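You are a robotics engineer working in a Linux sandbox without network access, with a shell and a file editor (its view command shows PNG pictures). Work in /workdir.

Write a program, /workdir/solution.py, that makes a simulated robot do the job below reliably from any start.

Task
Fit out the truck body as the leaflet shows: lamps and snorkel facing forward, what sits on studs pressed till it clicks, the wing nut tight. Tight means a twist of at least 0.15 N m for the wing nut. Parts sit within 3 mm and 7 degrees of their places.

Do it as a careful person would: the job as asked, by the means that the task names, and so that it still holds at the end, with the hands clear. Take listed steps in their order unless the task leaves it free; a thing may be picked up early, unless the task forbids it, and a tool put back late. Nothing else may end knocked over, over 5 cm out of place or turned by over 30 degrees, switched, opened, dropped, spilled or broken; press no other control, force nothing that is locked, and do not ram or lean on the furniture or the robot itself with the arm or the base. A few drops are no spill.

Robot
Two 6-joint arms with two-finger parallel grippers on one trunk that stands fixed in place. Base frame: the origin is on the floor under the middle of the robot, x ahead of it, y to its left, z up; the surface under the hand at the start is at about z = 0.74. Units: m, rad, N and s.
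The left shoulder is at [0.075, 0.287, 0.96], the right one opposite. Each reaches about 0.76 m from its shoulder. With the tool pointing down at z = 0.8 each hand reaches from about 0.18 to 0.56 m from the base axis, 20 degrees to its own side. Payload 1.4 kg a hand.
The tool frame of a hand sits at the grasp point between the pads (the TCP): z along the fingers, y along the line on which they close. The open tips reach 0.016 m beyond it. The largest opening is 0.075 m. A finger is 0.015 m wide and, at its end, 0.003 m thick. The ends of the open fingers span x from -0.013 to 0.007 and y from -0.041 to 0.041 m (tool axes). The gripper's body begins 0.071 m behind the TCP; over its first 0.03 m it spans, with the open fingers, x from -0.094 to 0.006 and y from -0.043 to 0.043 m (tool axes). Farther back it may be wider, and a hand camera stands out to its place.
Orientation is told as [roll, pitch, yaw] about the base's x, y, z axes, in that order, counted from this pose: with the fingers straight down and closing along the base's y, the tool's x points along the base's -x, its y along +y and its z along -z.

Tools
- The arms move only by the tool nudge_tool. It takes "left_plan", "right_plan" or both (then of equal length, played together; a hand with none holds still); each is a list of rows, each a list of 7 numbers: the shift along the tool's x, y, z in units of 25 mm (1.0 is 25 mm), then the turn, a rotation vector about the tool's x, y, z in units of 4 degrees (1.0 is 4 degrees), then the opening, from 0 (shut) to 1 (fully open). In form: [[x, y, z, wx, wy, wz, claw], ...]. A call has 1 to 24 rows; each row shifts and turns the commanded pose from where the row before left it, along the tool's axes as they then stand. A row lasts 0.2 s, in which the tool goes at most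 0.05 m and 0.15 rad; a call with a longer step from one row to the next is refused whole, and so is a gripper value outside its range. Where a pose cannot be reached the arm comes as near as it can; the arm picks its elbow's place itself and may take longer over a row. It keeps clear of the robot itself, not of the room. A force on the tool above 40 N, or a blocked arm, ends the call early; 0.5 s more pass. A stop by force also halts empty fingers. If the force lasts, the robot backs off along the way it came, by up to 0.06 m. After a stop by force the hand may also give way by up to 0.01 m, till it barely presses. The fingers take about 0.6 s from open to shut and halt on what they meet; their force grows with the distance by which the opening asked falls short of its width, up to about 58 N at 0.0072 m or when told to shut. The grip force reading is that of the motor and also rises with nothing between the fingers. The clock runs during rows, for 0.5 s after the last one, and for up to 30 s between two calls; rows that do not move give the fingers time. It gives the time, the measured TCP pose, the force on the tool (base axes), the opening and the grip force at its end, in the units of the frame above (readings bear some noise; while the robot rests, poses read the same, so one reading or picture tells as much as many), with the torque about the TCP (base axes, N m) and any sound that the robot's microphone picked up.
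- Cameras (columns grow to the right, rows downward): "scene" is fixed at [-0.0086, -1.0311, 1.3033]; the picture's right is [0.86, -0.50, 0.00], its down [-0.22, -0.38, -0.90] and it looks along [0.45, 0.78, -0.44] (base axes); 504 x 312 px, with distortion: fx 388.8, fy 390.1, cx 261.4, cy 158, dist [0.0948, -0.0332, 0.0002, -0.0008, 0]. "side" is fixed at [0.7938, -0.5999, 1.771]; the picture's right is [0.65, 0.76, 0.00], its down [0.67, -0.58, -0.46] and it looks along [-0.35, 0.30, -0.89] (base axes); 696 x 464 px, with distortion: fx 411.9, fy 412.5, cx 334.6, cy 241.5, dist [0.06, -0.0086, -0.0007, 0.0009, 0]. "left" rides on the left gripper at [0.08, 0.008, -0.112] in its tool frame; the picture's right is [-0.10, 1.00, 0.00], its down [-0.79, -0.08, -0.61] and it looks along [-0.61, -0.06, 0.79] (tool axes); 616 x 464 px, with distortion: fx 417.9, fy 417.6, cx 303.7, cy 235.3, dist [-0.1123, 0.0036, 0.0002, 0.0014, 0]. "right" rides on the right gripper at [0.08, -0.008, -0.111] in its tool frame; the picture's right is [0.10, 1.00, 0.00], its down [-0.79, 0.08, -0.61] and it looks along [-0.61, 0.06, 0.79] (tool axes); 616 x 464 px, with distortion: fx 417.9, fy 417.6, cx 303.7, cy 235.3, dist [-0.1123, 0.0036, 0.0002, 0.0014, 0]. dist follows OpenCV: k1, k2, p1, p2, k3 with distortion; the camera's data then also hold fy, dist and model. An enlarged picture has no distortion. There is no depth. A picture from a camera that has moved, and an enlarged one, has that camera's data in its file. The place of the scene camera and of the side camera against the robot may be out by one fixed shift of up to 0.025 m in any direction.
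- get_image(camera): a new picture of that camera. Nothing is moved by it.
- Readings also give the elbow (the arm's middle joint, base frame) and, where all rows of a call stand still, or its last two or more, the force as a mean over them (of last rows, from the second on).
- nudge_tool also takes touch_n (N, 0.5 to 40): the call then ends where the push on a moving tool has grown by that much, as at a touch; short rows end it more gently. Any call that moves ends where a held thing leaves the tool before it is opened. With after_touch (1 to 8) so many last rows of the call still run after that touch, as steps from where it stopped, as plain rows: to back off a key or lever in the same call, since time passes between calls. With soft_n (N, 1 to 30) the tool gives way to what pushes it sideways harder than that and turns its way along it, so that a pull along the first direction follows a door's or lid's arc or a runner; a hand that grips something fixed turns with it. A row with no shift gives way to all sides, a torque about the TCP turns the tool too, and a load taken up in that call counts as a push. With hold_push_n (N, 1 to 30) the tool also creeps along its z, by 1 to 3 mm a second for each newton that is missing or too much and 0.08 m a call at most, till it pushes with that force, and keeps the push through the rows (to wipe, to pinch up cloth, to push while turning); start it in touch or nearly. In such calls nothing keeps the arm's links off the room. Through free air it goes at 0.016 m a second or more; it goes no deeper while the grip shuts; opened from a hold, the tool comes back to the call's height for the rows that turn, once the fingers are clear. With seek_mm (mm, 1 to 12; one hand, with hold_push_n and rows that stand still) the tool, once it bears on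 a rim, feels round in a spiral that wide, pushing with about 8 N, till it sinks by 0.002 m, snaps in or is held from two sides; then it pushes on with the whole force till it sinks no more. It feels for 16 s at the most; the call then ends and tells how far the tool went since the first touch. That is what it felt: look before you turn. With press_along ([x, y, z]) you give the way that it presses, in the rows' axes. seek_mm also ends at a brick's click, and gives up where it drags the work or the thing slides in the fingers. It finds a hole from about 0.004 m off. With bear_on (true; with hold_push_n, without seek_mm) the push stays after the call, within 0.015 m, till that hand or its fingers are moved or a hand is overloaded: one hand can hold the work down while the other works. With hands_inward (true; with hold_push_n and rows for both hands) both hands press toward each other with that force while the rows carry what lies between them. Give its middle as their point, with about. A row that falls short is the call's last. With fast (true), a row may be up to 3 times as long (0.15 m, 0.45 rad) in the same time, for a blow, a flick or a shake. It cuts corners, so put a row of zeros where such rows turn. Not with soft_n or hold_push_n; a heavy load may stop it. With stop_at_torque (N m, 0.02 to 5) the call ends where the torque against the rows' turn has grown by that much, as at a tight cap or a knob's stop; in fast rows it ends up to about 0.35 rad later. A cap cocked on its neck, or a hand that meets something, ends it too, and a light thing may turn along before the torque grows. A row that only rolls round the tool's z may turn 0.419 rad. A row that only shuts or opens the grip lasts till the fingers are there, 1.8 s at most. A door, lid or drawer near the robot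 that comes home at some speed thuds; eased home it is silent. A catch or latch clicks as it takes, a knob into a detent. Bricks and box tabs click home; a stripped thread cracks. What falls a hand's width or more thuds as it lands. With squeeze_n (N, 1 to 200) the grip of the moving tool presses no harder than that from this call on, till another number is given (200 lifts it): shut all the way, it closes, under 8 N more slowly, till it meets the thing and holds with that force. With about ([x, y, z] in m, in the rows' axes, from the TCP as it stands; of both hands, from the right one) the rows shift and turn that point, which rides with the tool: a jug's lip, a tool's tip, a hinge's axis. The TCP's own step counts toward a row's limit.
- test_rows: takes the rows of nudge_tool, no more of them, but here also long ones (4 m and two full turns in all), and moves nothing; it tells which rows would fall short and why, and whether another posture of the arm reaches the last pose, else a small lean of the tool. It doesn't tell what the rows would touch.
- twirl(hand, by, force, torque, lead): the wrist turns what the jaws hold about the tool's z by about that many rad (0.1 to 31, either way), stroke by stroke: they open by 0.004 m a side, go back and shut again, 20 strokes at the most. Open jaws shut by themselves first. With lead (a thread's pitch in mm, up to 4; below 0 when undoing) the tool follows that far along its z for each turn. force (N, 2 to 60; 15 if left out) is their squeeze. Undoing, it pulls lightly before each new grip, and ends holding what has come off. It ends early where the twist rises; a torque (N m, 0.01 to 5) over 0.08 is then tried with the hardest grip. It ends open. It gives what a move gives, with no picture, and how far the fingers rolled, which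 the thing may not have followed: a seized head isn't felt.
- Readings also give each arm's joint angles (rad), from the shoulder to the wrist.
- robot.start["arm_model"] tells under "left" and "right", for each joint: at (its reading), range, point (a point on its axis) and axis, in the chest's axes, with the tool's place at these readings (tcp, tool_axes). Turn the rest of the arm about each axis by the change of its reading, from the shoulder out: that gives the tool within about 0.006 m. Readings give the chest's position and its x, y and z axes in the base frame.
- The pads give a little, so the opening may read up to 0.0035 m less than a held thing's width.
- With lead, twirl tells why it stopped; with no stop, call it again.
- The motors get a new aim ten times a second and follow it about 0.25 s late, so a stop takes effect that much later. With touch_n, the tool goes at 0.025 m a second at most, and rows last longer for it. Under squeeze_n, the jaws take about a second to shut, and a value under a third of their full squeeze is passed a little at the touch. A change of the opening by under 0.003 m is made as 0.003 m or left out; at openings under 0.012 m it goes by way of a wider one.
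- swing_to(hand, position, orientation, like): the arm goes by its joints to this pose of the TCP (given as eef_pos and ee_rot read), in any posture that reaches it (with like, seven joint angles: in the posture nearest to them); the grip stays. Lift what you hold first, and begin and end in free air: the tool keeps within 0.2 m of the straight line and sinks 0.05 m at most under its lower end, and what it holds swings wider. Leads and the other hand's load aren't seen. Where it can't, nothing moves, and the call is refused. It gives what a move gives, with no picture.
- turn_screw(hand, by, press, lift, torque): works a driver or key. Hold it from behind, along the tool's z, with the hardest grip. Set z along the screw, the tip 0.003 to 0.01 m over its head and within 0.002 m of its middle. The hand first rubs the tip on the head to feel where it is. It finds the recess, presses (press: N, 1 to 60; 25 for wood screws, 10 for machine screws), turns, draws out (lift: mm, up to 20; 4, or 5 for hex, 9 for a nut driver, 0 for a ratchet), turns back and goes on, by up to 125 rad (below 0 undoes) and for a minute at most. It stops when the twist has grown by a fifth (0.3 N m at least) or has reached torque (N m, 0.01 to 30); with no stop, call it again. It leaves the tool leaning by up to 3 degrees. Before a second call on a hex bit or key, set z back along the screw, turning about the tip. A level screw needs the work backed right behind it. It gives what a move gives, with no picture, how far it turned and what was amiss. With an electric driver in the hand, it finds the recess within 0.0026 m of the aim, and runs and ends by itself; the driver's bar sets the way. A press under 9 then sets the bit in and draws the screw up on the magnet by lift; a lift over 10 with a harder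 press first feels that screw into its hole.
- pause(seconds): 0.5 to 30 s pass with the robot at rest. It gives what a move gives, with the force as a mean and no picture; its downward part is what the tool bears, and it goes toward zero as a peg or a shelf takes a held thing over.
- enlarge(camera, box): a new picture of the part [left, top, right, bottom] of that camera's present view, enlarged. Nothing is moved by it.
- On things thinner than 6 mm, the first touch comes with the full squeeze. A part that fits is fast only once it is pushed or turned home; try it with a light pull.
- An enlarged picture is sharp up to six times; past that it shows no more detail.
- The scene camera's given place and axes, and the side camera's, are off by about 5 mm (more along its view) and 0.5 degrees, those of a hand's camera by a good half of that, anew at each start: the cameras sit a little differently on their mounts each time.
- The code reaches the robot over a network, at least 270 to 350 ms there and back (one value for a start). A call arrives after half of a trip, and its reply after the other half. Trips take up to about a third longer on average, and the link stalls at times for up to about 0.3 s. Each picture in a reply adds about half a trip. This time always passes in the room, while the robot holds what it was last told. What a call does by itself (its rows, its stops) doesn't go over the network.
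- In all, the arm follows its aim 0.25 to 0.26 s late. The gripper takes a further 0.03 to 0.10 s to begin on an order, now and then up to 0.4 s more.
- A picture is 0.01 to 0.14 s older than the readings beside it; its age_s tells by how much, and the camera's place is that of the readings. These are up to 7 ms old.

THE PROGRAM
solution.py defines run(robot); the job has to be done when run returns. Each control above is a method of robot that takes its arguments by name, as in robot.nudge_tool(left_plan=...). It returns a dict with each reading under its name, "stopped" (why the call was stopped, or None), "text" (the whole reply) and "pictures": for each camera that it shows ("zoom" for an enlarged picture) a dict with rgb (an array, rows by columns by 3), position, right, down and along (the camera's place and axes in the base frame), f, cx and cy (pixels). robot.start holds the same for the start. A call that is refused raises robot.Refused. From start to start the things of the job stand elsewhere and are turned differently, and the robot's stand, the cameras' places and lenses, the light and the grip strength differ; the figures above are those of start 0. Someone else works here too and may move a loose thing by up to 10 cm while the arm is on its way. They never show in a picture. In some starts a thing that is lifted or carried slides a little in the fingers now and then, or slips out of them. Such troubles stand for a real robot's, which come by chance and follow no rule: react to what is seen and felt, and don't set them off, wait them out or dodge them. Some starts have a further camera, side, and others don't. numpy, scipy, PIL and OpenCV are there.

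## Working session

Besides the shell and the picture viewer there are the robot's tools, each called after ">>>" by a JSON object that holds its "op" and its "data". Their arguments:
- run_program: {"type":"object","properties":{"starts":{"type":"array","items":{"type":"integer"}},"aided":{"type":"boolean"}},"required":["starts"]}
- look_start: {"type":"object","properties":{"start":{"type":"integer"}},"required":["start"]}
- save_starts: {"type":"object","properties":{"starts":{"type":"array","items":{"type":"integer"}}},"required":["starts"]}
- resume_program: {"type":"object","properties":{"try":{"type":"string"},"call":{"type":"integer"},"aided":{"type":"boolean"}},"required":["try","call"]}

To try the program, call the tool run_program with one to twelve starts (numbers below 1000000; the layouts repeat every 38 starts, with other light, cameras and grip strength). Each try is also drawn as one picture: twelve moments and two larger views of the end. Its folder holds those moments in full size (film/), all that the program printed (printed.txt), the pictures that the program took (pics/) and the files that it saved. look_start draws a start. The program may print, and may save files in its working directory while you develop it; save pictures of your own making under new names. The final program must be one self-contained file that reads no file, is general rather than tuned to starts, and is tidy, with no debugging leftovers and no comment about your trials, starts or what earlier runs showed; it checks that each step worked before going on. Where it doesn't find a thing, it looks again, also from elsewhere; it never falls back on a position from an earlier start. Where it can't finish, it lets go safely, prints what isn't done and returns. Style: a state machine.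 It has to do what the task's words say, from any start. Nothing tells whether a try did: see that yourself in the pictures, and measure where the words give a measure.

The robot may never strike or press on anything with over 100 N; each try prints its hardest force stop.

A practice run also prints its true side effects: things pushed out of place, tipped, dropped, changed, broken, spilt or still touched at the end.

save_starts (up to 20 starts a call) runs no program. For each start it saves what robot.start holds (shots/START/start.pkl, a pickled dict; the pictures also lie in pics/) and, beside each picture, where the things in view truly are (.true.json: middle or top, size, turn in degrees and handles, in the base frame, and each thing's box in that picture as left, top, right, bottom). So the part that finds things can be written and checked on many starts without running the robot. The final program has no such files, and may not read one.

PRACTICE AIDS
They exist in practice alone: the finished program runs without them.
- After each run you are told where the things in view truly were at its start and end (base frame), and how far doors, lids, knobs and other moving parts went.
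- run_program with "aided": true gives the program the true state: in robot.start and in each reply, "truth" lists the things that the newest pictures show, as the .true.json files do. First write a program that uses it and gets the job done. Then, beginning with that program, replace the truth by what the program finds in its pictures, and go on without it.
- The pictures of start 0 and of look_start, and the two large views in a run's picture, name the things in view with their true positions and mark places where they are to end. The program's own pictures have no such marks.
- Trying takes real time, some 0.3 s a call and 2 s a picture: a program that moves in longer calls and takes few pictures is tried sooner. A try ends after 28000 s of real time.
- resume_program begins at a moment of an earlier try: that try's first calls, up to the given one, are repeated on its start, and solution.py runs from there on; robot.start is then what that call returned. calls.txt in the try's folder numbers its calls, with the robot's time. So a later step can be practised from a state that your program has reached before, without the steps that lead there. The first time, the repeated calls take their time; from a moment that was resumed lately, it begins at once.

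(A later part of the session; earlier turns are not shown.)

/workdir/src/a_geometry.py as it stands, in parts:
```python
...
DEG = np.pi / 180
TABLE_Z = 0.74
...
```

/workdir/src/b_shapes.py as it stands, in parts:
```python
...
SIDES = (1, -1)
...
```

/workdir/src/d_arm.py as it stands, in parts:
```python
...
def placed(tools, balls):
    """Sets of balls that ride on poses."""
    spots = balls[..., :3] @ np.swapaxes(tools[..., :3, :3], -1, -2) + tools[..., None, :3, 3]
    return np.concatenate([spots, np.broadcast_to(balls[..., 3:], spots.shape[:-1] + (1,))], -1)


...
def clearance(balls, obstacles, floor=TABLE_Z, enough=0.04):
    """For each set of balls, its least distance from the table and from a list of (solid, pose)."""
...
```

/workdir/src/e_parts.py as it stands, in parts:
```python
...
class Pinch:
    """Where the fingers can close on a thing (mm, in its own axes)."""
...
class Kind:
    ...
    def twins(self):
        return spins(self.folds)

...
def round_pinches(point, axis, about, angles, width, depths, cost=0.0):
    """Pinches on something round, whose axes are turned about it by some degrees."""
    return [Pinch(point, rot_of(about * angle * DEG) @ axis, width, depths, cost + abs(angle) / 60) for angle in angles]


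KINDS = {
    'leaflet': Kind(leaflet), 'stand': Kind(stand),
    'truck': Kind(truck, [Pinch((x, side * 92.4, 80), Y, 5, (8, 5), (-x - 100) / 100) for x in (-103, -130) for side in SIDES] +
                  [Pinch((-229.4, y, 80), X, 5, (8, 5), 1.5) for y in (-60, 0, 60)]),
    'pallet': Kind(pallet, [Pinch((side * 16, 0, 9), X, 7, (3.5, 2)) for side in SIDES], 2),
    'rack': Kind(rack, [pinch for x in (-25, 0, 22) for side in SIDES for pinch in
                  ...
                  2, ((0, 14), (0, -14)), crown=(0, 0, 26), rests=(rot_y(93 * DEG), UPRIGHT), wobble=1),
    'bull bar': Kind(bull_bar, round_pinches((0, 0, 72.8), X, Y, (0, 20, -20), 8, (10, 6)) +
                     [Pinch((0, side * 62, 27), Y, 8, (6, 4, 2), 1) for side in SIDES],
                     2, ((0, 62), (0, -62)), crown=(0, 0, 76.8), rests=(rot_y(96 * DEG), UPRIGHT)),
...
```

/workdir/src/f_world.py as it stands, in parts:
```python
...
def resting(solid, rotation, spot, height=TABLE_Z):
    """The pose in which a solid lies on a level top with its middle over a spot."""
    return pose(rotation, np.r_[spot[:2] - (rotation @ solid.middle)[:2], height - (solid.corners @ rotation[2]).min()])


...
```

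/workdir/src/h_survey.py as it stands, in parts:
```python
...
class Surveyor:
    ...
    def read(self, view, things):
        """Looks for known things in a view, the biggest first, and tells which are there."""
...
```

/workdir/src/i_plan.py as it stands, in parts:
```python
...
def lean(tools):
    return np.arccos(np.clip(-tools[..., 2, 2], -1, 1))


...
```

```bash
cd /workdir; cat src/h_survey.py; cat dev/t7.py dev/lib.py dev/sh.py
```

```text
# ---------------------------------------------------------------- finding things

# paints by which things are noticed: the kinds that show each, how high it lies (mm), and its least and most area (mm2)
SIGNS = {
    'orange': (('board',), 19, 900, 4500), 'green': (('case',), 20, 600, 4500), 'blue': (('water can',), 25, 200, 2600),
    'teal': (('cooler',), 15, 100, 2600), 'yellow': (('lamp',), 14, 70, 420), 'brass': (('nut',), 7, 50, 520),
    'red': (('fuel can', 'winch', 'extinguisher'), 20, 50, 2600), 'white': (('tyre', 'cooler'), 33, 700, 2600),
    'black': (('rack', 'tyre', 'snorkel'), 12, 400, 30000), 'steel': (('bull bar',), 20, 1000, 16000),
}
WORKSPACE = np.array([(0.14, -0.85), (0.86, 0.75)])
NEEDED = collections.Counter([name for name, _, _ in JOB] + ['truck', 'pallet'])
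PALLET_Z = TABLE_Z + 12 * MM


def coverage(view, scene, index):
    """How much the pixels that a shape of a scene would cover speak for it: their mean, and their area."""
    shape, place = scene[index]
    corners = view.pixels(carry(place, shape.corners))
    low, high = corners.min(0).clip(0, view.size - 1), corners.max(0).clip(0, view.size - 1)
    pixels = low + (high - low) * (np.indices((36, 36)).reshape(2, -1).T + 0.5) / 36
    _, which, _, paint, _ = cast(scene, view.rays(pixels))
    own = which == index
    if not own.any():
        return 0.0, 0.0
    tones = tone(view.colours(pixels[own]))
    odds = (likeness(tones, paint[own]) + 0.03) / np.maximum(likeness(tones, 0), 0.1)
    return np.log(odds).mean(), own.mean() * (high - low).prod() * (carry(place, shape.middle)[2] / view.focus[0]) ** 2


def glints(view):
    """Where sharp streaks without colour lie, as polished tubes make them, filled in."""
    streaks = cv2.GaussianBlur(sum(view.sharpness), (0, 0), 2) > 1.0
    return cv2.dilate(streaks.astype(np.uint8), np.ones((7, 7), np.uint8)) > 0


class Surveyor:
    """Takes pictures and brings the world up to date with them."""

    def __init__(self, driver):
        self.driver, self.world, self.random = driver, driver.world, np.random.default_rng(0)

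    def read(self, view, things):
        """Looks for known things in a view, the biggest first, and tells which are there."""
        eye = inv(view.camera.pose @ view.offset)
        sizes = {}
        for thing in things:
            middle = carry(eye, thing.middle)
            size = thing.solid.radius / max(middle[2], 0.02)
            if middle[2] > -thing.solid.radius and view.holds(view.pixels(middle), -1.5 * size * view.focus[0]):
                sizes[thing] = size
        return {thing: self.world.see(view, thing) for thing in sorted(sizes, key=sizes.get, reverse=True)}

    def look(self, camera, things, around=None, radius=0.0):
        view = self.driver.picture(camera, around, radius)
        if view is None:
            return {}
        if camera.parent is not None and (around is None or radius > 0.06):
            self.world.see_grid(view)
        seen = self.read(view, things)
        snap(self.world, view, things)  # dev
        return seen

    def taken(self, view):
        """The pixels of a view that known things, the hands and the robot's stand account for."""
        eye = view.camera.pose @ view.offset
        scene = self.world.scene(eye) + [(KINDS['stand'].solid, inv(eye))]
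        if view.taken[0] != len(scene):
            coarse = np.stack(np.meshgrid(np.arange(1.5, view.size[0], 4), np.arange(1.5, view.size[1], 4)), -1)
            hits = (cast(scene, view.rays(coarse.reshape(-1, 2)))[1] >= 0).reshape(coarse.shape[:2]).astype(np.uint8)
            if view.camera.parent is not None:
                hits[view.rays(coarse)[..., 1] > 0.27] = 1
            view.taken = len(scene), cv2.dilate(cv2.resize(hits, tuple(view.size), interpolation=cv2.INTER_NEAREST), np.ones((9, 9), np.uint8))
        return view.taken[1]

    def spots(self, view, paint, height, least, most):
        """Places where a paint shows and nothing known accounts for it."""
        eye = view.camera.pose @ view.offset
        mask = glints(view) if paint == 'steel' else view.like(PAINT_INDEX[paint]) > np.maximum(0.25, view.like(0))
        mask = mask.astype(np.uint8)
        if paint != 'steel':
            mask = cv2.morphologyEx(mask, cv2.MORPH_OPEN, np.ones((3, 3), np.uint8))
        mask &= 1 - self.taken(view)
        _, _, sizes, centres = cv2.connectedComponentsWithStats(cv2.morphologyEx(mask, cv2.MORPH_CLOSE, np.ones((5, 5), np.uint8)))
        level = inv(eye) @ shift(Z * (TABLE_Z + height * MM))
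        points = on_plane(level, view.rays(centres[1:])) + Z * (TABLE_Z + height * MM)
        areas = sizes[1:, 4] * (norm(points - eye[:3, 3], axis=1) / view.focus[0] / MM) ** 2
        good = (areas > least) & (areas < most) & (points[:, :2] > WORKSPACE[0]).all(1) & (points[:, :2] < WORKSPACE[1]).all(1)
        return points[good][np.argsort(-areas[good])]

    def identify(self, view, names, spot, height=TABLE_Z):
        """The likeliest of some kinds near a spot: its name, its pose, and how good the likeness is; or None."""
        eye = view.camera.pose @ view.offset
        keep_case('identify', self.world, view, names=names, spot=spot, height=height)  # dev
        scene, trials, best = self.world.scene(eye) + [None], [], None
        blur = self.world.spread_between(None, view.camera)
        for name in names:
            kind = KINDS[name]
            step = (15 if kind.solid.radius > 0.04 else 22.5) * DEG
            for rest, yaw in [(rest, yaw) for rest in kind.rests
                              for yaw in np.arange(0, 2 * np.pi / (kind.folds if abs(rest[2, 2]) > 0.9 else 1) - 1e-6, step)]:
                middle = carry(resting(kind.solid, rest, spot, height), kind.solid.middle)
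                along_ray = spot + (spot - eye[:3, 3]) * (middle[2] - spot[2]) / (spot[2] - eye[2, 3])
                place = resting(kind.solid, rot_z(yaw) @ rest, along_ray, height)
                scene[-1] = (kind.solid, inv(eye) @ place)
                spread = lying_spread(kind.solid, place, 3 + (0.3 if name == 'bull bar' else 0.17) * kind.solid.radius / MM, 8, kind.wobble)
                guess, score = search(view, scene, len(scene) - 1, spread, effort=0.4)
                trials.append((score, name, guess))
        trials.sort(key=lambda trial: -trial[0])
        for name in names:
            kind = KINDS[name]
            for _, _, guess in [trial for trial in trials if trial[1] == name][:6]:
                scene[-1] = (kind.solid, guess)
                change = adjoint(inv(view.offset @ guess))
                spread = lying_spread(kind.solid, eye @ guess, 4, 6, kind.wobble) + change @ blur @ change.T
                guess = search(view, scene, len(scene) - 1, spread)[0]
                match = Match(view, scene, len(scene) - 1, spread, guess)
                scene[-1] = (kind.solid, match.place)
                likely, area = coverage(view, scene, len(scene) - 1)
                worth = likely * area + 0.01 * (match.quality - 0.35) * match.length
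                if match.length > 1.5 * kind.solid.radius and (best is None or worth > best[0]):
                    best = worth, name, eye @ match.place, match.quality, likely
        if best is None:
            return None
        _, name, place, quality, likely = best
        solid = KINDS[name].solid
        points = carry(inv(eye) @ place, solid.balls[:, :3])
        shown = (view.holds(view.pixels(points)) & (cast(scene[:-1], unit(points))[0] > norm(points, axis=1))).mean()
        room = clearance(placed(place, solid.balls), self.world.obstacles(), 0)
        log('  identify', view.camera.name, names, spot, name, 'q', quality, 'l', likely, 'shown', shown, 'room', room / MM, carry(place, solid.middle))  # dev
        _LOG['identify'] = name, place, quality, likely, shown, room  # dev
        if quality > (0.45 if name == 'truck' else 0.58) and likely > 0 and shown > (0.3 if name == 'truck' else 0.7) and room > -0.003:
            return name, place

    def enter(self, view, name, place, height=TABLE_Z):
        """Adds a thing that a view shows to the world."""
        kind = KINDS[name]
        place = settled(kind, place, height)
        thing = Thing(self.world, name, place, lying_spread(kind.solid, place, 2, 2, kind.wobble) if name != 'truck' else lying_spread(kind.solid, place, 30, 3, 0.03))
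        self.world.see(view, thing, 0.3)
        return thing

    def find_truck(self, view):
        for spot in self.spots(view, 'tan', 85, 12000, 200000)[:2]:
            found = self.identify(view, ('truck',), spot)
            if found:
                return self.enter(view, *found)

    def find_leaflet(self, view):
        """The leaflet stands behind the truck; it is known by its dense print on white."""
        light = view.tones[..., 0]
        busy = cv2.blur(np.abs(light - cv2.blur(light, (3, 3))), (7, 7)) > 0.012
        paper = cv2.dilate(((light > PAINT_TONES[0, 0] + 0.1) & (np.abs(view.tones[..., 1:]).max(-1) < 0.05)).astype(np.uint8), np.ones((7, 7)))
        printed = (busy * paper).astype(np.float32)
        across, up = np.mgrid[-1.2:1.21:0.1, -0.14:1.15:0.08].reshape(2, -1)
        points, inside = MM * np.c_[149 * up, 212 * across, 260 * up], (np.abs(across) < 1.01) & (up > 0) & (up < 1)
        eye, random = view.camera.pose @ view.offset, np.random.default_rng(0)
        open_to_view = 1 - self.taken(view).astype(np.float32)
        trials, scale = np.c_[self.world.named('truck')[0].middle[None, :2] + (0.22, 0), 0], np.array([0.08, 0.12, 0.12])
        for _ in range(7):
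            trials = (trials[:, None] + scale * random.normal(size=(len(trials), 1500 // len(trials), 3))).reshape(-1, 3)
            places = poses(turns(2, trials[:, 2]), np.c_[trials[:, :2], np.full(len(trials), TABLE_Z)])
            pixels = view.pixels(placed(inv(eye) @ places, np.c_[points, 0 * up])[..., :3]).astype(np.float32)
            votes = cv2.remap((printed - 0.45) * open_to_view, pixels, None, cv2.INTER_NEAREST)
            scores = votes @ np.where(inside, 1, -0.6) / inside.sum() - 0.1 * trials[:, 2] ** 2
            trials, scale = trials[np.argsort(-scores)[:15]], 0.6 * scale
        log('  leaflet', trials[0], scores.max())  # dev
        if scores.max() > 0.15:
            place = places[scores.argmax()]
            return Thing(self.world, 'leaflet', place, lying_spread(KINDS['leaflet'].solid, place, 8, 2, 0.03))

    def missing(self):
        return [name for name, count in NEEDED.items() if len(self.world.named(name)) < count]

    def discover(self, view):
        """Looks closely at each spot in a view that may be a missing thing."""
        if 'truck' in self.missing() and not self.find_truck(view):
            return
        for paint, (names, *limits) in SIGNS.items():
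            tried = []
            while set(names) & set(self.missing()) and len(tried) < 5:
                spots = [spot for spot in self.spots(view, paint, *limits) if all(norm(spot - old) > 0.012 for old in tried)]
                if not spots:
                    break
                tried.append(spots[0])
                wanted = [name for name in names if name in self.missing()]
                close = self.driver.picture(view.camera, spots[0], 0.015 + 1.3 * max(KINDS[name].solid.radius for name in wanted))
                height = PALLET_Z if paint == 'orange' else TABLE_Z
                found = self.identify(close, names, spots[0], height)
                if found and found[0] in wanted:
                    self.enter(close, *found, height)
                snap(self.world, close)  # dev
        boards = self.world.named('board')
        if 'pallet' in self.missing() and len(boards) == 2:
            place = pose(boards[0].pose[:3, :3], np.r_[(boards[0].middle + boards[1].middle)[:2] / 2, TABLE_Z])
            self.world.see(view, Thing(self.world, 'pallet', place, lying_spread(KINDS['pallet'].solid, place, 4, 2, 0.03)))

    def sights(self, arm, postures, points):
        """For each posture, how well the hand's camera would show each of some points, 0 to 1."""
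        camera = self.world.cameras[arm.hand]
        eyes = arm.tool(postures) @ camera.local
        local = (points - eyes[:, None, :3, 3]) @ eyes[:, :3, :3]
        pixels, distance = camera.pixels(local), norm(local, axis=-1)
        shown = (local[..., 2] > 0.05) & ((pixels > 45) & (pixels < camera.size - 45)).all(-1)
        hand = [(PALM, inv(camera.local))] + [(shape, inv(camera.local) @ shift(side * Y * (arm.width / 2 - 0.004))) for shape, side in zip(FINGERS, SIDES)]
        shown[shown] = (cast(hand, unit(local[shown]))[1] < 0) & (cast(hand, unit(local[shown]) + 0.07 * Y)[1] < 0)
        rows, columns = np.nonzero(shown)
        rising = unit(eyes[rows, :3, 3] - points[columns])
        ray = points[columns, None] + rising[:, None] * np.arange(0.012, 0.25, 0.025)[:, None]
        big = [(thing.solid, thing.pose) for thing in self.world.things if thing.name in ('truck', 'leaflet')]
        shown[rows, columns] = (clearance(np.concatenate([ray, 0 * ray[..., :1]], -1), big, 0, 0.005) > 0.004) & (rising[:, 2] > 0.5)
        return shown * np.clip(0.45 / distance, 0, 1)

    def vantage(self, arm, points, weights):
        """A posture high over the table from which the hand's camera shows the most of some points, and how well it does."""
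        swivel, out, height, lean, roll = self.random.uniform((-1.3, 0.12, 0.96, -0.6, -1.5), (1.3, 0.55, 1.12, 0.35, 1.5), (260, 5)).T
        spots = SHOULDERS[arm.hand] * (1, 1, 0) + np.c_[out * np.cos(swivel), out * np.sin(swivel), height]
        postures, margins = arm.posture(poses(turns(2, swivel) @ turns(1, lean) @ DOWN @ turns(2, roll), spots))
        postures = postures[(margins > 0.08) & (np.abs(spots[:, 1]) < 0.7) & (spots[:, 1] * SHOULDERS[arm.hand][1] > -0.02)]
        postures = postures[self.driver.room(arm, postures, hand_balls(OPEN), self.world.obstacles(arm), False) > 0.039]
        sights = self.sights(arm, postures, points)
        best = (sights @ weights / (3 + norm(postures - arm.q, axis=1))).argmax()
        return postures[best], sights[best]

    def scan(self, points, weights, most):
        """Takes the hands' cameras round to show some points till nothing is missing."""
        for _ in range(most):
            if not self.missing() or weights.max() < 0.1:
                return
            options = [(arm, *self.vantage(arm, points, weights)) for arm in self.world.arms.values() if arm.held is None]
            arm, posture, sight = max(options, key=lambda option: option[2] @ weights)
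            log('scan', arm.hand, posture, sight @ weights, weights.sum(), self.missing())  # dev
            weights = weights * (1 - 0.85 * sight)
            try:
                self.driver.travel(arm, posture)
            except Trouble as trouble:
                log('  trouble', trouble)  # dev
                continue
            self.take_in(self.driver.picture(self.world.cameras[arm.hand]))
            if 'truck' in self.missing() or not self.world.named('leaflet'):
                self.overview()

    def take_in(self, view):
        if view.camera.parent is not None:
            self.world.see_grid(view)
        self.read(view, self.world.things)
        self.discover(view)
        snap(self.world, view)  # dev

    def overview(self):
        """Looks for the truck and the leaflet with the fixed cameras."""
        for camera in self.world.cameras.values():
            if camera.parent is None:
                view = self.driver.picture(camera)
                if self.world.named('truck'):
                    self.world.see(view, self.world.named('truck')[0])
                if (self.world.named('truck') or self.find_truck(view)) and not self.world.named('leaflet'):
                    self.find_leaflet(view)
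                snap(self.world, view)  # dev

    def survey(self):
        self.overview()
        for hand in HANDS:
            view = self.driver.picture(self.world.cameras[hand])
            self.world.see_fingers(view)
            self.take_in(view)
        cells = np.mgrid[0.19:0.8:0.05, -0.75:0.6:0.05, TABLE_Z + 0.01:1:1].reshape(3, -1).T
        self.scan(cells, np.exp(-0.5 * (((cells[:, :2] - (0.38, -0.1)) / (0.25, 0.5)) ** 2).sum(1)), 24)
from lib import *
import os;os.chdir('/workdir/tmp');LOG['file']=sys.stdout
def world_of(d):
    W=load_case(sorted(glob.glob('/workdir/'+d+'/c*.z'))[-1])[0]
    P=pickle.load(open('/workdir/'+d+'/world.pkl','rb'))
    for n,p in P[len(W.things):]: Thing(W,n,p,spread_of(1,1))
    return W
if __name__=='__main__':
  for n,k in KINDS.items():
    if k.pinches: t0=time.time();print(n,len(k.grasps),round(time.time()-t0,1),end='; ')
  print()
  W=thaw(open('/workdir/runs/018_start14/k0064_survey.z','rb').read())[0];P=Planner(W);done=[]
  for st in JOB:
    for hop in range(4):
        t0=time.time()
        try: m=P.route([t for t in W.named(st.name) if t not in done],seats_of(st),W.named(st.base)[0])
        except Trouble as e: print(e);break
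        W.relabel(m.thing,m.twin);a=lean(m.thing.pose@m.grasp.tool);m.thing.parent,m.thing.local=m.base,m.place
        print('       ',m.arm.hand,m.grasp.pinch.point,m.grasp.pinch.axis,f'lean {a/DEG:.0f}/{lean(m.thing.pose@m.grasp.tool)/DEG:.0f}',m.thing.middle,f'{time.time()-t0:.1f}s')
        if m.base: done.append(m.thing);break
import glob,sys,pickle,types,time
sys.path.insert(0,'/workdir/dev')
def source(upto='z'):
    return ''.join(open(f).read() for f in sorted(glob.glob('/workdir/src/*.py')) if f.split('/')[-1][0]<=upto)
for _f in sorted(glob.glob('/workdir/src/*.py')): exec(compile(open(_f).read(),_f,'exec'))
exec(open('/workdir/dev/devlog.py').read())
from util import *
np.set_printoptions(precision=2,suppress=True,linewidth=200)
def overlay(view,scene,idx=None,s=1,gamma=.7):
    im=(255*(view.rgb.clip(0,255)/255)**gamma).astype(np.uint8)
    if s!=1: im=cv2.resize(im,None,fx=s,fy=s,interpolation=cv2.INTER_CUBIC)
    for k in (range(len(scene)) if idx is None else idx):
        o=Outline(view,scene,k,most=500)
        for u in (o.pixels+.5)*s-.5: im[int(round(u[1])),int(round(u[0]))]=(0,255,0) if k%2==0 else (255,0,255)
    return im
LOG=_LOG
"""sh.py folder first last [cols] [w]: sheet of snaps"""
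import sys,glob;sys.path.insert(0,'/workdir/dev')
from util import *
d=sys.argv[1];fs=sorted(glob.glob(d+'/v*.jpg'));num=lambda f:int(f.split('/')[-1][1:].split('_')[0])
want=[]
for p in sys.argv[2].split(','):
    a,_,b=p.partition('-');want+=range(int(a),int(b or a)+1)
fs=[f for k in want for f in fs if num(f)==k]
sheet([cv2.imread(f)[...,::-1] for f in fs],'/workdir/tmp/a.png',int(sys.argv[3]) if sys.argv[3:] else 5,[f.split('/')[-1][1:-4] for f in fs],w=int(sys.argv[4]) if sys.argv[4:] else 380)
```

View /workdir/start0/pics/000_side.png

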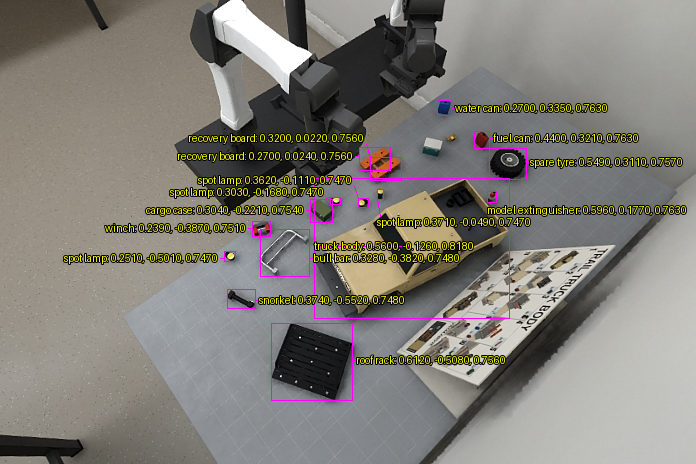

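```bash
cd /workdir; export OMP_NUM_THREADS=1
python - <<'E'
import re
s=open('src/e_parts.py').read()
s=s.replace("""round_pinches((0, 0, 72.8), X, Y, (0, 20, -20), 8, (10, 6)) +
                     [Pinch((0, side * 62, 27), Y, 8, (6, 4, 2), 1) for side in SIDES],""","""round_pinches((0, 0, 72.8), X, Y, (0, 20, -20), 8, (10, 6)) + [Pinch((0, 0, 42), Z, 5, (5, 3), 0.5)] +
                     [Pinch((0, side * 62, z), Y, 8, (6, 4, 2), 1) for side in SIDES for z in (19, 27, 52)],""")
open('src/e_parts.py','w').write(s)
E
cat > dev/t11.py <<'E'
from lib import *
k=KINDS['bull bar'];G=k.grasps;print(len(G))
for tw in k.twins[:1]:
    A=resting(k.solid,k.rests[0],np.zeros(3))@tw;B=resting(k.solid,k.rests[1],np.zeros(3))
    ra=clearance(placed(A,G.sweeps),[],TABLE_Z);rb=clearance(placed(B,G.sweeps),[],TABLE_Z)
    la=lean(A@G.tools)/DEG;lb=lean(B@G.tools)/DEG
    for i in np.flatnonzero((ra>.0006)&(rb>.0006)&(la<70)&(lb<70)): g=G[i];print(g.pinch.point,g.pinch.axis,'%.0f %.0f'%(la[i],lb[i]),'%.1f %.1f'%(ra[i]*1e3,rb[i]*1e3),round(g.cost,2),(A@g.tool)[2,0].round(2),(B@g.tool)[2,0].round(2))
E
cd dev; python t11.py
```

```text
944
(0, 62, 19) [0. 1. 0.] 51 45 0.9 3.4 1.0 -0.78 0.71
(0, 62, 19) [0. 1. 0.] 51 45 2.2 4.9 1.33 -0.78 0.71
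(0, 62, 19) [0. 1. 0.] 51 45 3.4 6.3 1.67 -0.78 0.71
(0, 62, 27) [0. 1. 0.] 51 45 1.4 12.9 1.33 -0.78 0.71
(0, 62, 27) [0. 1. 0.] 51 45 2.6 14.3 1.67 -0.78 0.71
(0, 62, 52) [0. 1. 0.] 36 60 1.6 8.6 1.67 -0.59 0.87
(0, 62, 52) [0. 1. 0.] 44 53 1.2 23.7 1.67 -0.69 0.79
(0, -62, 19) [0. 1. 0.] 51 45 0.9 3.4 1.0 -0.78 0.71
(0, -62, 19) [0. 1. 0.] 51 45 2.2 4.9 1.33 -0.78 0.71
(0, -62, 19) [0. 1. 0.] 51 45 3.4 6.3 1.67 -0.78 0.71
(0, -62, 27) [0. 1. 0.] 51 45 1.4 12.9 1.33 -0.78 0.71
(0, -62, 27) [0. 1. 0.] 51 45 2.6 14.3 1.67 -0.78 0.71
(0, -62, 52) [0. 1. 0.] 36 60 1.6 8.6 1.67 -0.59 0.87
(0, -62, 52) [0. 1. 0.] 44 53 1.2 23.7 1.67 -0.69 0.79
```

```bash
cd /workdir; cat src/c_vision.py
```

```text
# ---------------------------------------------------------------- seeing

# paint: its colour when the table is mid grey, and how widely its lightness and its hue vary
PAINTS = {
    'table': ((140, 140, 140), 0.30, 0.030), 'tan': ((195, 165, 104), 0.40, 0.045), 'black': ((24, 24, 24), 0.42, 0.050),
    'glass': ((34, 40, 42), 0.50, 0.060), 'slate': ((58, 58, 60), 0.40, 0.035), 'bumper': ((76, 76, 78), 0.35, 0.035),
    'grey': ((85, 85, 85), 0.40, 0.035), 'steel': ((160, 160, 158), 0.60, 0.080), 'iron': ((60, 60, 60), 0.70, 0.060),
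    'grille': ((45, 45, 45), 0.80, 0.060), 'white': ((205, 203, 195), 0.25, 0.035), 'hub': ((90, 90, 88), 0.90, 0.040),
    'yellow': ((220, 195, 70), 0.25, 0.100), 'orange': ((205, 100, 40), 0.40, 0.090), 'hole': ((60, 35, 18), 0.60, 0.200),
    'green': ((78, 92, 48), 0.45, 0.060), 'red': ((160, 36, 26), 0.50, 0.130), 'blue': ((24, 55, 135), 0.50, 0.110),
    'teal': ((36, 100, 92), 0.50, 0.110), 'brass': ((150, 112, 34), 0.55, 0.100), 'wood': ((135, 105, 62), 0.45, 0.060),
    'finger': ((42, 42, 41), 0.50, 0.040), 'shade': ((8, 8, 8), 0.35, 0.050),
}
PAINT_INDEX = {name: k for k, name in enumerate(PAINTS)}


def tone(rgb):
    """Log lightness and two hue coordinates."""
    total = rgb[..., 0] + rgb[..., 1] + rgb[..., 2] + 45
    return np.stack([np.log(total), (rgb[..., 0] - rgb[..., 1]) / total, (rgb[..., 1] - rgb[..., 2]) / total], -1)


PAINT_TONES = tone(np.array([paint[0] for paint in PAINTS.values()], np.float32))
PAINT_SPREADS = np.array([(light, hue, hue) for _, light, hue in PAINTS.values()], np.float32)


def likeness(tones, paint):
    """How well tones go with a paint, 0 to 1."""
    miss = (tones - PAINT_TONES[paint]) / PAINT_SPREADS[paint]
    return (1 + (miss[..., 0] ** 2 + miss[..., 1] ** 2 + miss[..., 2] ** 2) / 6) ** -3


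def camera_pose(picture):
    u, _, v = np.linalg.svd(np.c_[picture['right'], picture['down'], picture['along']])
    return pose(u @ v, picture['position'])


class View:
    """A picture without distortion or colour cast."""

    def __init__(self, picture, gain=None):
        self.focus = np.array([picture['f'], picture.get('fy', picture['f'])], float)
        self.centre = np.array([picture['cx'], picture['cy']], float) - 0.5
        rgb = np.asarray(picture['rgb'], np.float32)
        self.size = np.array(rgb.shape[1::-1])
        self.picture = picture  # dev
        if 'dist' in picture:
            matrix = np.array([[self.focus[0], 0, self.centre[0]], [0, self.focus[1], self.centre[1]], [0, 0, 1]])
            maps = cv2.initUndistortRectifyMap(matrix, np.array(picture['dist'], float), None, matrix, tuple(self.size), cv2.CV_32FC1)
            rgb = cv2.remap(rgb, *maps, cv2.INTER_CUBIC, borderMode=cv2.BORDER_REPLICATE).clip(0, 255)
        self.gain, self.rgb, self.taken = self.balance(rgb) if gain is None else gain, rgb, (0, None)
        self.brighten(self.gain)

    def brighten(self, factor):
        self.rgb = self.rgb * np.float32(factor)
        self.soft = cv2.GaussianBlur(self.rgb, (0, 0), 0.7)
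        self.tones, self.likes = tone(self.soft), {}

    @staticmethod
    def balance(rgb):
        pixels = rgb[::4, ::4].reshape(-1, 3)
        tones = tone(pixels)
        grey = (np.abs(tones[:, 1:]).max(1) < 0.05) & (pixels[:, 1] > 85) & (pixels[:, 1] < 215)
        return 140 / np.median(pixels[grey], axis=0) if grey.mean() > 0.03 else np.ones(3)

    def pixels(self, points):
        return points[..., :2] / np.maximum(points[..., 2:], 1e-3) * self.focus + self.centre

    def rays(self, pixels):
        flat = (pixels - self.centre) / self.focus
        return unit(np.concatenate([flat, np.ones_like(flat[..., :1])], -1))

    def holds(self, pixels, border=3):
        return ((pixels >= border) & (pixels <= self.size - 1 - border)).all(-1)

    def like(self, paint):
        if paint not in self.likes:
            self.likes[paint] = likeness(self.tones, paint)
        return self.likes[paint]

    def sharpness(self):
        """How sharply a light, colourless part of the picture changes in each of six directions, 0 to 1."""
        light = cv2.GaussianBlur(np.log(self.rgb + 15), (0, 0), 1.0)
        light -= cv2.GaussianBlur(light, (0, 0), 4)
        dx, dy = cv2.Sobel(light, cv2.CV_32F, 1, 0) / 8, cv2.Sobel(light, cv2.CV_32F, 0, 1) / 8
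        xx, xy, yy = (dx * dx).mean(-1), (dx * dy).mean(-1), (dy * dy).mean(-1)
        pale = (self.tones[..., 0] > PAINT_TONES[0, 0] - 0.75) & (np.abs(self.tones[..., 1:]).max(-1) < 0.06)
        strength = cv2.erode(pale.astype(np.float32), np.ones((5, 5))) * (xx + yy) / (xx + yy + 0.025 ** 2)
        return [strength * (0.5 + ((xx - yy) / 2 * np.cos(a) + xy * np.sin(a)) / (xx + yy + 1e-9)).astype(np.float32) ** 2
                for a in np.arange(6) * np.pi / 3]

    def sharp(self, way, width):
        key = way, round(np.log(width) * 3)
        if key not in self.likes:
            self.likes[key] = cv2.GaussianBlur(self.sharpness[way], (0, 0), 0.7 * width) * (1 + 0.12 * width)
        return self.likes[key]

    def colours(self, pixels):
        grid = pixels.reshape(len(pixels), -1, 2).astype(np.float32)
        return cv2.remap(self.soft, grid, None, cv2.INTER_LINEAR, borderMode=cv2.BORDER_REPLICATE).reshape(*pixels.shape[:-1], 3)


def cast(scene, rays):
    """First hits of camera rays in a list of (shape, pose in the camera): distance, which shape, piece, paint, normal."""
    count = len(rays)
    depth, which, piece = np.full(count, np.inf), np.full(count, -1), np.full(count, -1)
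    paint, normal = np.zeros(count, int), np.zeros((count, 3))
    for k, (shape, place) in enumerate(scene):
        middle = carry(place, shape.middle)
        along = rays @ middle
        near = np.flatnonzero((middle @ middle - along ** 2 < shape.radius ** 2) & (along > -shape.radius))
        if len(near):
            far, part, face = shape.cast(-place[:3, 3] @ place[:3, :3], rays[near] @ place[:3, :3])
            hit = far < depth[near]
            near = near[hit]
            depth[near], which[near], piece[near], normal[near] = far[hit], k, part[hit], face[hit] @ place[:3, :3].T
            paint[near] = np.array([PAINT_INDEX[name] for name in shape.paints])[part[hit]]
    return depth, which, piece, paint, normal


def pixel_slopes(view, place, points, normals):
    seen = carry(place, points)
    scaled = normals * view.focus / seen[:, 2:]
    push = np.c_[scaled, -(scaled * seen[:, :2]).sum(1) / seen[:, 2]] @ place[:3, :3]
    return np.c_[push, np.cross(points, push)]


class Outline:
    """Points along the edges of one shape of a scene that the camera should see, with the paints to both sides."""

    def __init__(self, view, scene, index, most=400):
        shape, place = scene[index]
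        eye = -place[:3, 3] @ place[:3, :3]
        ends = shape.corners[shape.ends]
        facing = (shape.sides * (eye - ends[:, :1])).sum(2) > 0
        edges = np.flatnonzero((facing[:, 0] != facing[:, 1]) | (facing.all(1) & shape.crease))
        seen = carry(place, ends[edges])
        lengths = norm(seen[:, 1] - seen[:, 0], axis=1) * view.focus[0] / np.maximum(seen[..., 2].mean(1), 0.05)
        total = np.r_[0, np.cumsum(lengths)]
        spots = np.arange(1, total[-1], max(2.0, total[-1] / 20000))
        row = np.searchsorted(total, spots) - 1
        share = (spots - total[row]) / lengths[row]
        points = seen[row, 0] + share[:, None] * (seen[row, 1] - seen[row, 0])
        keep = np.flatnonzero((points[:, 2] > 0.02) & view.holds(view.pixels(points), 5))
        self.spacing = 2.0 * max(1, len(keep) // (most * (2 + len(shape.hulls) // 20)))
        keep = keep[::int(self.spacing / 2)]
        row, share, points = row[keep], share[keep], points[keep]
        edge, pixels = edges[row], view.pixels(points)
        along = view.pixels(points + 1e-4 * unit(seen[row, 1] - seen[row, 0])) - pixels
        normals = unit(np.c_[along[:, 1], -along[:, 0]])
        outward = view.pixels(points + 1e-4 * shape.sides[edge].sum(1) @ place[:3, :3].T) - pixels
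        normals *= np.where((normals * outward).sum(1) < 0, -1, 1)[:, None]
        rays = view.rays(np.vstack([pixels - 0.3 * normals, pixels + 1.5 * normals]))
        depth, which, piece, paint, face = (np.reshape(value, (2, len(keep)) + value.shape[1:]) for value in cast(scene, rays))
        distance = norm(points, axis=1)
        own = (which[0] == index) & (piece[0] == shape.piece[edge]) & (depth[0] > distance - 0.012)
        flush = (paint[0] == paint[1]) & ((face[0] * face[1]).sum(1) > 0.9) & (np.abs(depth[1] - distance) < 0.003)
        hidden = (depth[1] < distance - 0.004) & ((which[1] != index) | (paint[1] != paint[0]) & (depth[1] < distance - 0.012))
        keep = np.flatnonzero(own & ~flush & ~hidden)
        self.edge, self.share, self.pixels, self.normals = edge[keep], share[keep], pixels[keep], normals[keep]
        self.points = carry(inv(place), points[keep])
        self.inner, self.outer = paint[0, keep], paint[1, keep]
        self.piece, self.open = shape.piece[self.edge], which[1, keep] < 0
        spread = np.hypot(PAINT_SPREADS[self.inner], PAINT_SPREADS[self.outer])
        self.contrast = np.clip(norm((PAINT_TONES[self.inner] - PAINT_TONES[self.outer]) / spread, axis=1) / 1.5, 0.25, 1)

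    def __len__(self):
        return len(self.edge)

    def slopes(self, view, place):
        """Pixels along the normals, and their change with a small step of the shape in its own axes."""
        moved = ((view.pixels(carry(place, self.points)) - self.pixels) * self.normals).sum(1)
        return moved, pixel_slopes(view, place, self.points, self.normals)

    def evidence(self, near, inside, outside, which=slice(None)):
        """How much the colours right at a spot and a little to both sides speak for each point's edge."""
        inner, outer = self.inner[which, None], self.outer[which, None]
        jump = norm(near[1] - near[0], axis=-1) / (12 + 0.035 * (near[0] + near[1]).sum(-1))
        inside, outside = tone(inside), tone(outside)
        right = (likeness(inside, inner) + 0.02) * (likeness(outside, outer) + 0.12)
        wrong = (likeness(outside, inner) + 0.02) * (likeness(inside, outer) + 0.12)
        return jump ** 2 / (jump ** 2 + 0.12) * np.sqrt(right) * np.minimum(1, 2 * right / (right + wrong)), jump

    def candidates(self, view, reach, count=3):
        """The likeliest edges along each normal: their offsets in pixels and their weights."""
        steps = np.arange(-reach - 3, reach + 4)
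        spots = self.pixels[:, None] + steps[:, None] * self.normals[:, None]
        along = np.c_[-self.normals[:, 1], self.normals[:, 0]][:, None]
        colours = (view.colours(spots) + view.colours(spots + along) + view.colours(spots - along)) / 3
        width = len(steps)
        score, _ = self.evidence((colours[:, 2:-4], colours[:, 4:-2]), colours[:, 1:-5], colours[:, 5:-1])
        rise = norm(colours[:, 2:] - colours[:, :-2], axis=-1)
        before, at, after = (rise[:, k:width - 6 + k] for k in (1, 2, 3))
        score = score * (at >= before) * (at > after) * view.holds(spots[:, 3:-3])
        best = np.argsort(-score, axis=1)[:, :count]
        exact = steps[3:-3] + 0.5 * (after - before) / np.maximum(2 * at - before - after, 1e-3)
        return np.take_along_axis(exact.clip(-reach - 1, reach + 1), best, 1), np.take_along_axis(score, best, 1)

    def contrasts(self, view, places, width, most=120):
        """For many poses at once: how far the paints lie on their proper sides of the outline, -1 to 1."""
        picked = np.flatnonzero(self.inner != self.outer)
        picked = picked[::max(1, len(picked) // most)]
        points = np.einsum('nij,mj->mni', places[:, :3, :3], self.points[picked]) + places[:, :3, 3]
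        pixels = view.pixels(points).astype(np.float32)
        total = np.zeros(len(places))
        alike = (self.inner[picked] == PAINT_INDEX['steel']) & (self.contrast[picked] < 0.4)
        ways = np.round(np.arctan2(self.normals[picked, 1], self.normals[picked, 0]) * 6 / np.pi).astype(int) % 6
        for way in set(ways[alike]):
            rows = np.flatnonzero(alike & (ways == way))
            total += self.contrast[picked[rows]] @ cv2.remap(view.sharp(way, width), pixels[rows], None, cv2.INTER_NEAREST)
        for inner, outer in set(zip(self.inner[picked[~alike]], self.outer[picked[~alike]])):
            rows = np.flatnonzero((self.inner[picked] == inner) & (self.outer[picked] == outer))
            for side in SIDES:
                spots = pixels[rows] - (side * width * self.normals[picked[rows], None]).astype(np.float32)
                own, other = (cv2.remap(view.like(paint), spots, None, cv2.INTER_NEAREST, borderMode=cv2.BORDER_REPLICATE)
                              for paint in (inner, outer))
                total += side * self.contrast[picked[rows]] @ (own / (own + other + 0.05))
        return total / max(self.contrast[picked].sum(), 1)


def poses_of(steps):
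    matrices = np.tile(np.eye(4), (len(steps), 1, 1))
    matrices[:, :3, :3], matrices[:, :3, 3] = Rotation.from_rotvec(steps[:, 3:]).as_matrix(), steps[:, :3]
    return matrices


def root(covariance):
    values, vectors = np.linalg.eigh(covariance)
    return vectors * np.sqrt(values.clip(0))


def search(view, scene, index, spread, effort=1.0):
    """The pose within a given spread (a covariance in the shape's axes) at which its paints show best, and its score."""
    shape, place = scene[index]
    outline = Outline(view, scene, index, 150)
    if len(outline) < 8:
        return place, 0.0
    slopes = outline.slopes(view, place)[1]
    pull, stiffness, basis = slopes.T @ slopes / len(outline), inv(spread), root(spread)
    ranges = np.sqrt(np.linalg.eigvalsh(basis.T @ pull @ basis).clip(0))
    width = np.clip(min(ranges.max(), 0.15 * shape.radius * view.focus[0] / max(carry(place, shape.middle)[2], 0.1)), 2.0, 8.0 / effort)
    random = np.random.default_rng(0)
    steps = 1.3 * random.normal(size=(int(np.clip(6 * np.maximum(1, 3 * ranges / width).prod(), 100, 8000 * effort)), 6)) @ basis.T
    steps[0] = 0
    while True:
        scores = outline.contrasts(view, place @ poses_of(steps), width)
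        order = np.argsort(0.003 * (steps @ stiffness * steps).sum(1) - scores)[:12]
        if width < 1.8 / effort:
            return place @ pose_of(steps[order[0]]), scores[order[0]]
        jitter = random.normal(size=(12, 20, 6)) @ root(inv(stiffness + 4 * pull / width ** 2)).T
        jitter[:, 0] = 0
        steps, width = (steps[order, None] + jitter).reshape(-1, 6), width * 0.8


class Match:
    """The pose of one shape of a scene that fits the edges in a view, starting from a guess."""

    def __init__(self, view, scene, index, spread, guess=None, reaches=(7, 4, 3)):
        shape, expected = scene[index]
        self.place = expected if guess is None else guess
        self.quality, self.length, self.surprise = 0.0, 0.0, 0.0
        stiffness, scene = inv(spread), list(scene)
        scale = view.focus[0] / max(carry(self.place, shape.middle)[2], 0.1)
        noise = np.hypot(0.4, 0.15 * MM * scale)
        for reach in reaches:
            scene[index] = (shape, self.place)
            self.outline = outline = Outline(view, scene, index)
            if len(outline) < 8:
                self.quality = self.length = 0.0
                return
            reach = int(reach * max(1, noise / 0.7))
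            offsets, weights = outline.candidates(view, reach)
            shared = max(1.0, 4 * MM * scale / outline.spacing)
            for sigma in np.geomspace(max(reach / 2.5, 1.5 * noise), 1.5 * noise, 5):
                moved, slopes = outline.slopes(view, self.place)
                misses = offsets - moved[:, None]
                likes = weights * np.exp(-0.5 * (misses / sigma) ** 2)
                shares = likes / (likes.sum(1, keepdims=True) + 0.08)
                self.trust = shares.sum(1) * outline.contrast / (noise ** 2 * shared)
                self.misses = (shares * misses).sum(1) / (shares.sum(1) + 1e-9)
                swell = self.trust @ slopes / (self.trust.sum() + 1 / (0.6 * noise) ** 2)  # all edges may seem to lie outward
                self.information = slopes.T * self.trust @ slopes - np.outer(swell, self.trust @ slopes)
                self.pull = slopes.T @ (self.trust * self.misses) - swell * (self.trust @ self.misses)
                back = step_of(inv(self.place) @ expected)
                step = np.linalg.solve(self.information + stiffness, self.pull + stiffness @ back)
                self.place = self.place @ pose_of(step)
                self.pull, self.misses = self.pull - self.information @ step, self.misses - slopes @ step
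            self.quality = shares.sum(1) @ outline.contrast / outline.contrast.sum()
            self.length = outline.contrast.sum() * outline.spacing / scale
            self.surprise = back @ stiffness @ back


PITCH = 0.05


def ridges(view):
    """Points on the faint bright lines that are printed on the table, and the directions across them."""
    light = cv2.GaussianBlur(view.tones[..., 0], (0, 0), 1.0)
    dx, dy, dxx, dxy, dyy = (cv2.Sobel(light, cv2.CV_32F, a, b) / scale for a, b, scale in ((1, 0, 8), (0, 1, 8), (2, 0, 4), (1, 1, 4), (0, 2, 4)))
    plain = (np.abs(view.tones[..., 1:]).max(-1) < 0.045) & (np.abs(light - PAINT_TONES[0, 0]) < 0.5) & (np.hypot(dx, dy) < 0.03)
    plain = cv2.erode(plain.astype(np.uint8), np.ones((7, 7), np.uint8), borderValue=0) > 0
    if plain.sum() < 2000:
        return np.zeros((0, 2)), np.zeros((0, 2))
    split = np.hypot((dxx - dyy) / 2, dxy)
    bend = split - (dxx + dyy) / 2
    rows, columns = np.nonzero(plain & (bend > 6 * np.median(np.abs(dxx[plain]))) & (split > 0.35 * bend))
    angle = 0.5 * np.arctan2(-2 * dxy[rows, columns], (dyy - dxx)[rows, columns])
    across = np.c_[np.cos(angle), np.sin(angle)]
    offsets = across * ((across[:, 0] * dx[rows, columns] + across[:, 1] * dy[rows, columns]) / bend[rows, columns])[:, None]
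    keep = np.flatnonzero(np.abs(offsets).max(1) < 0.55)
    keep = keep[::max(1, len(keep) // 1200)]
    return (np.c_[columns, rows] + offsets)[keep], across[keep]


def on_plane(place, rays):
    """Where camera rays meet the ground plane of a pose (or of each of many), in the axes of that pose."""
    turned, eye = rays @ place[..., :3, :3], -place[..., None, :3, 3] @ place[..., :3, :3]
    return eye - turned * eye[..., 2:] / np.minimum(turned[..., 2:], -0.02)


class GridMatch:
    """The pose of the table's printed grid in a view."""

    def __init__(self, view, expected, spread, hidden_by=()):
        self.place, self.quality, self.length = expected, 0.0, 0.0
        pixels, across = ridges(view)
        rays = view.rays(pixels)
        keep = (norm(carry(expected, on_plane(expected, rays)), axis=1) < 0.75) & (cast(hidden_by, rays)[1] < 0)
        pixels, across, rays = pixels[keep], across[keep], rays[keep]
        if len(pixels) < 60:
            return
        ways = unit(on_plane(expected, view.rays(pixels + across[:, ::-1] * (1, -1))) - on_plane(expected, rays))
        if spread[5, 5] > 0.1:
            self.place = expected = expected @ pose(rot_z(np.angle(((ways[:, 0] + 1j * ways[:, 1]) ** 4).sum()) / 4))
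            ways = unit(on_plane(expected, view.rays(pixels + across[:, ::-1] * (1, -1))) - on_plane(expected, rays))
        axes = (np.abs(ways[:, 0]) > np.abs(ways[:, 1])).astype(int)
        straight = np.abs(ways).max(1) > 0.94
        pixels, rays, axes = pixels[straight], rays[straight], axes[straight]
        if len(pixels) < 60:
            return
        self.place = self.lock(rays, axes, spread)
        stiffness, rows = inv(spread), np.arange(len(rays))
        for sigma in (4, 3, 2, 1.5, 1, 0.7, 0.7, 0.7):
            points = on_plane(self.place, rays)
            points[rows, axes] = np.round(points[rows, axes] / PITCH) * PITCH
            seen = carry(self.place, points)
            along = view.pixels(seen + 1e-4 * self.place[:3, :3].T[1 - axes]) - view.pixels(seen)
            normals = unit(along[:, ::-1] * (1, -1))
            misses = ((pixels - view.pixels(seen)) * normals).sum(1)
            slopes = pixel_slopes(view, self.place, points, normals)
            shares = np.exp(-0.5 * (misses / sigma) ** 2)
            trust = shares / (0.4 ** 2 * max(6, shares.sum() / 60))
            self.information, self.pull = slopes.T * trust @ slopes, slopes.T @ (trust * misses)
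            back = step_of(inv(self.place) @ expected)
            step = np.linalg.solve(self.information + stiffness, self.pull + stiffness @ back)
            self.place, self.pull = self.place @ pose_of(step), self.pull - self.information @ step
        self.quality, self.length, self.surprise = shares.mean(), shares.sum(), back @ stiffness @ back

    def lock(self, rays, axes, spread):
        """Tries poses till the points fall in step with the lines; of the equal shifts it takes the likeliest."""
        some = np.arange(0, len(rays), max(1, len(rays) // 200))
        eye = shift(inv(self.place)[:3, 3] * (1, 1, 0))
        local = adjoint(inv(eye)) @ spread @ adjoint(inv(eye)).T
        scales = np.minimum(np.sqrt(np.diag(local)), (0, 0, 0.02, 0.05, 0.05, 0.05))
        random, best = np.random.default_rng(0), np.zeros(6)
        for count, share in ((500, 1.2), (150, 0.5), (100, 0.2)):
            steps = best + np.vstack([np.zeros(6), share * scales * random.normal(size=(count, 6))])
            places = self.place @ eye @ poses_of(steps) @ inv(eye)
            waves = np.exp(2j * np.pi / PITCH * on_plane(places, rays[some])[:, np.arange(len(some)), axes[some]])
            sums = np.stack([waves[:, axes[some] == axis].sum(1) for axis in (0, 1)], 1)
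            k = np.abs(sums).sum(1).argmax()
            best = steps[k]
        options = [places[k] @ shift((*(np.angle(sums[k]) / (2 * np.pi) + cells) * PITCH, 0)) for cells in itertools.product((-1, 0, 1), repeat=2)]
        steps = np.array([step_of(inv(self.place) @ option) for option in options])
        return options[(np.linalg.solve(spread, steps.T).T * steps).sum(1).argmin()]
```

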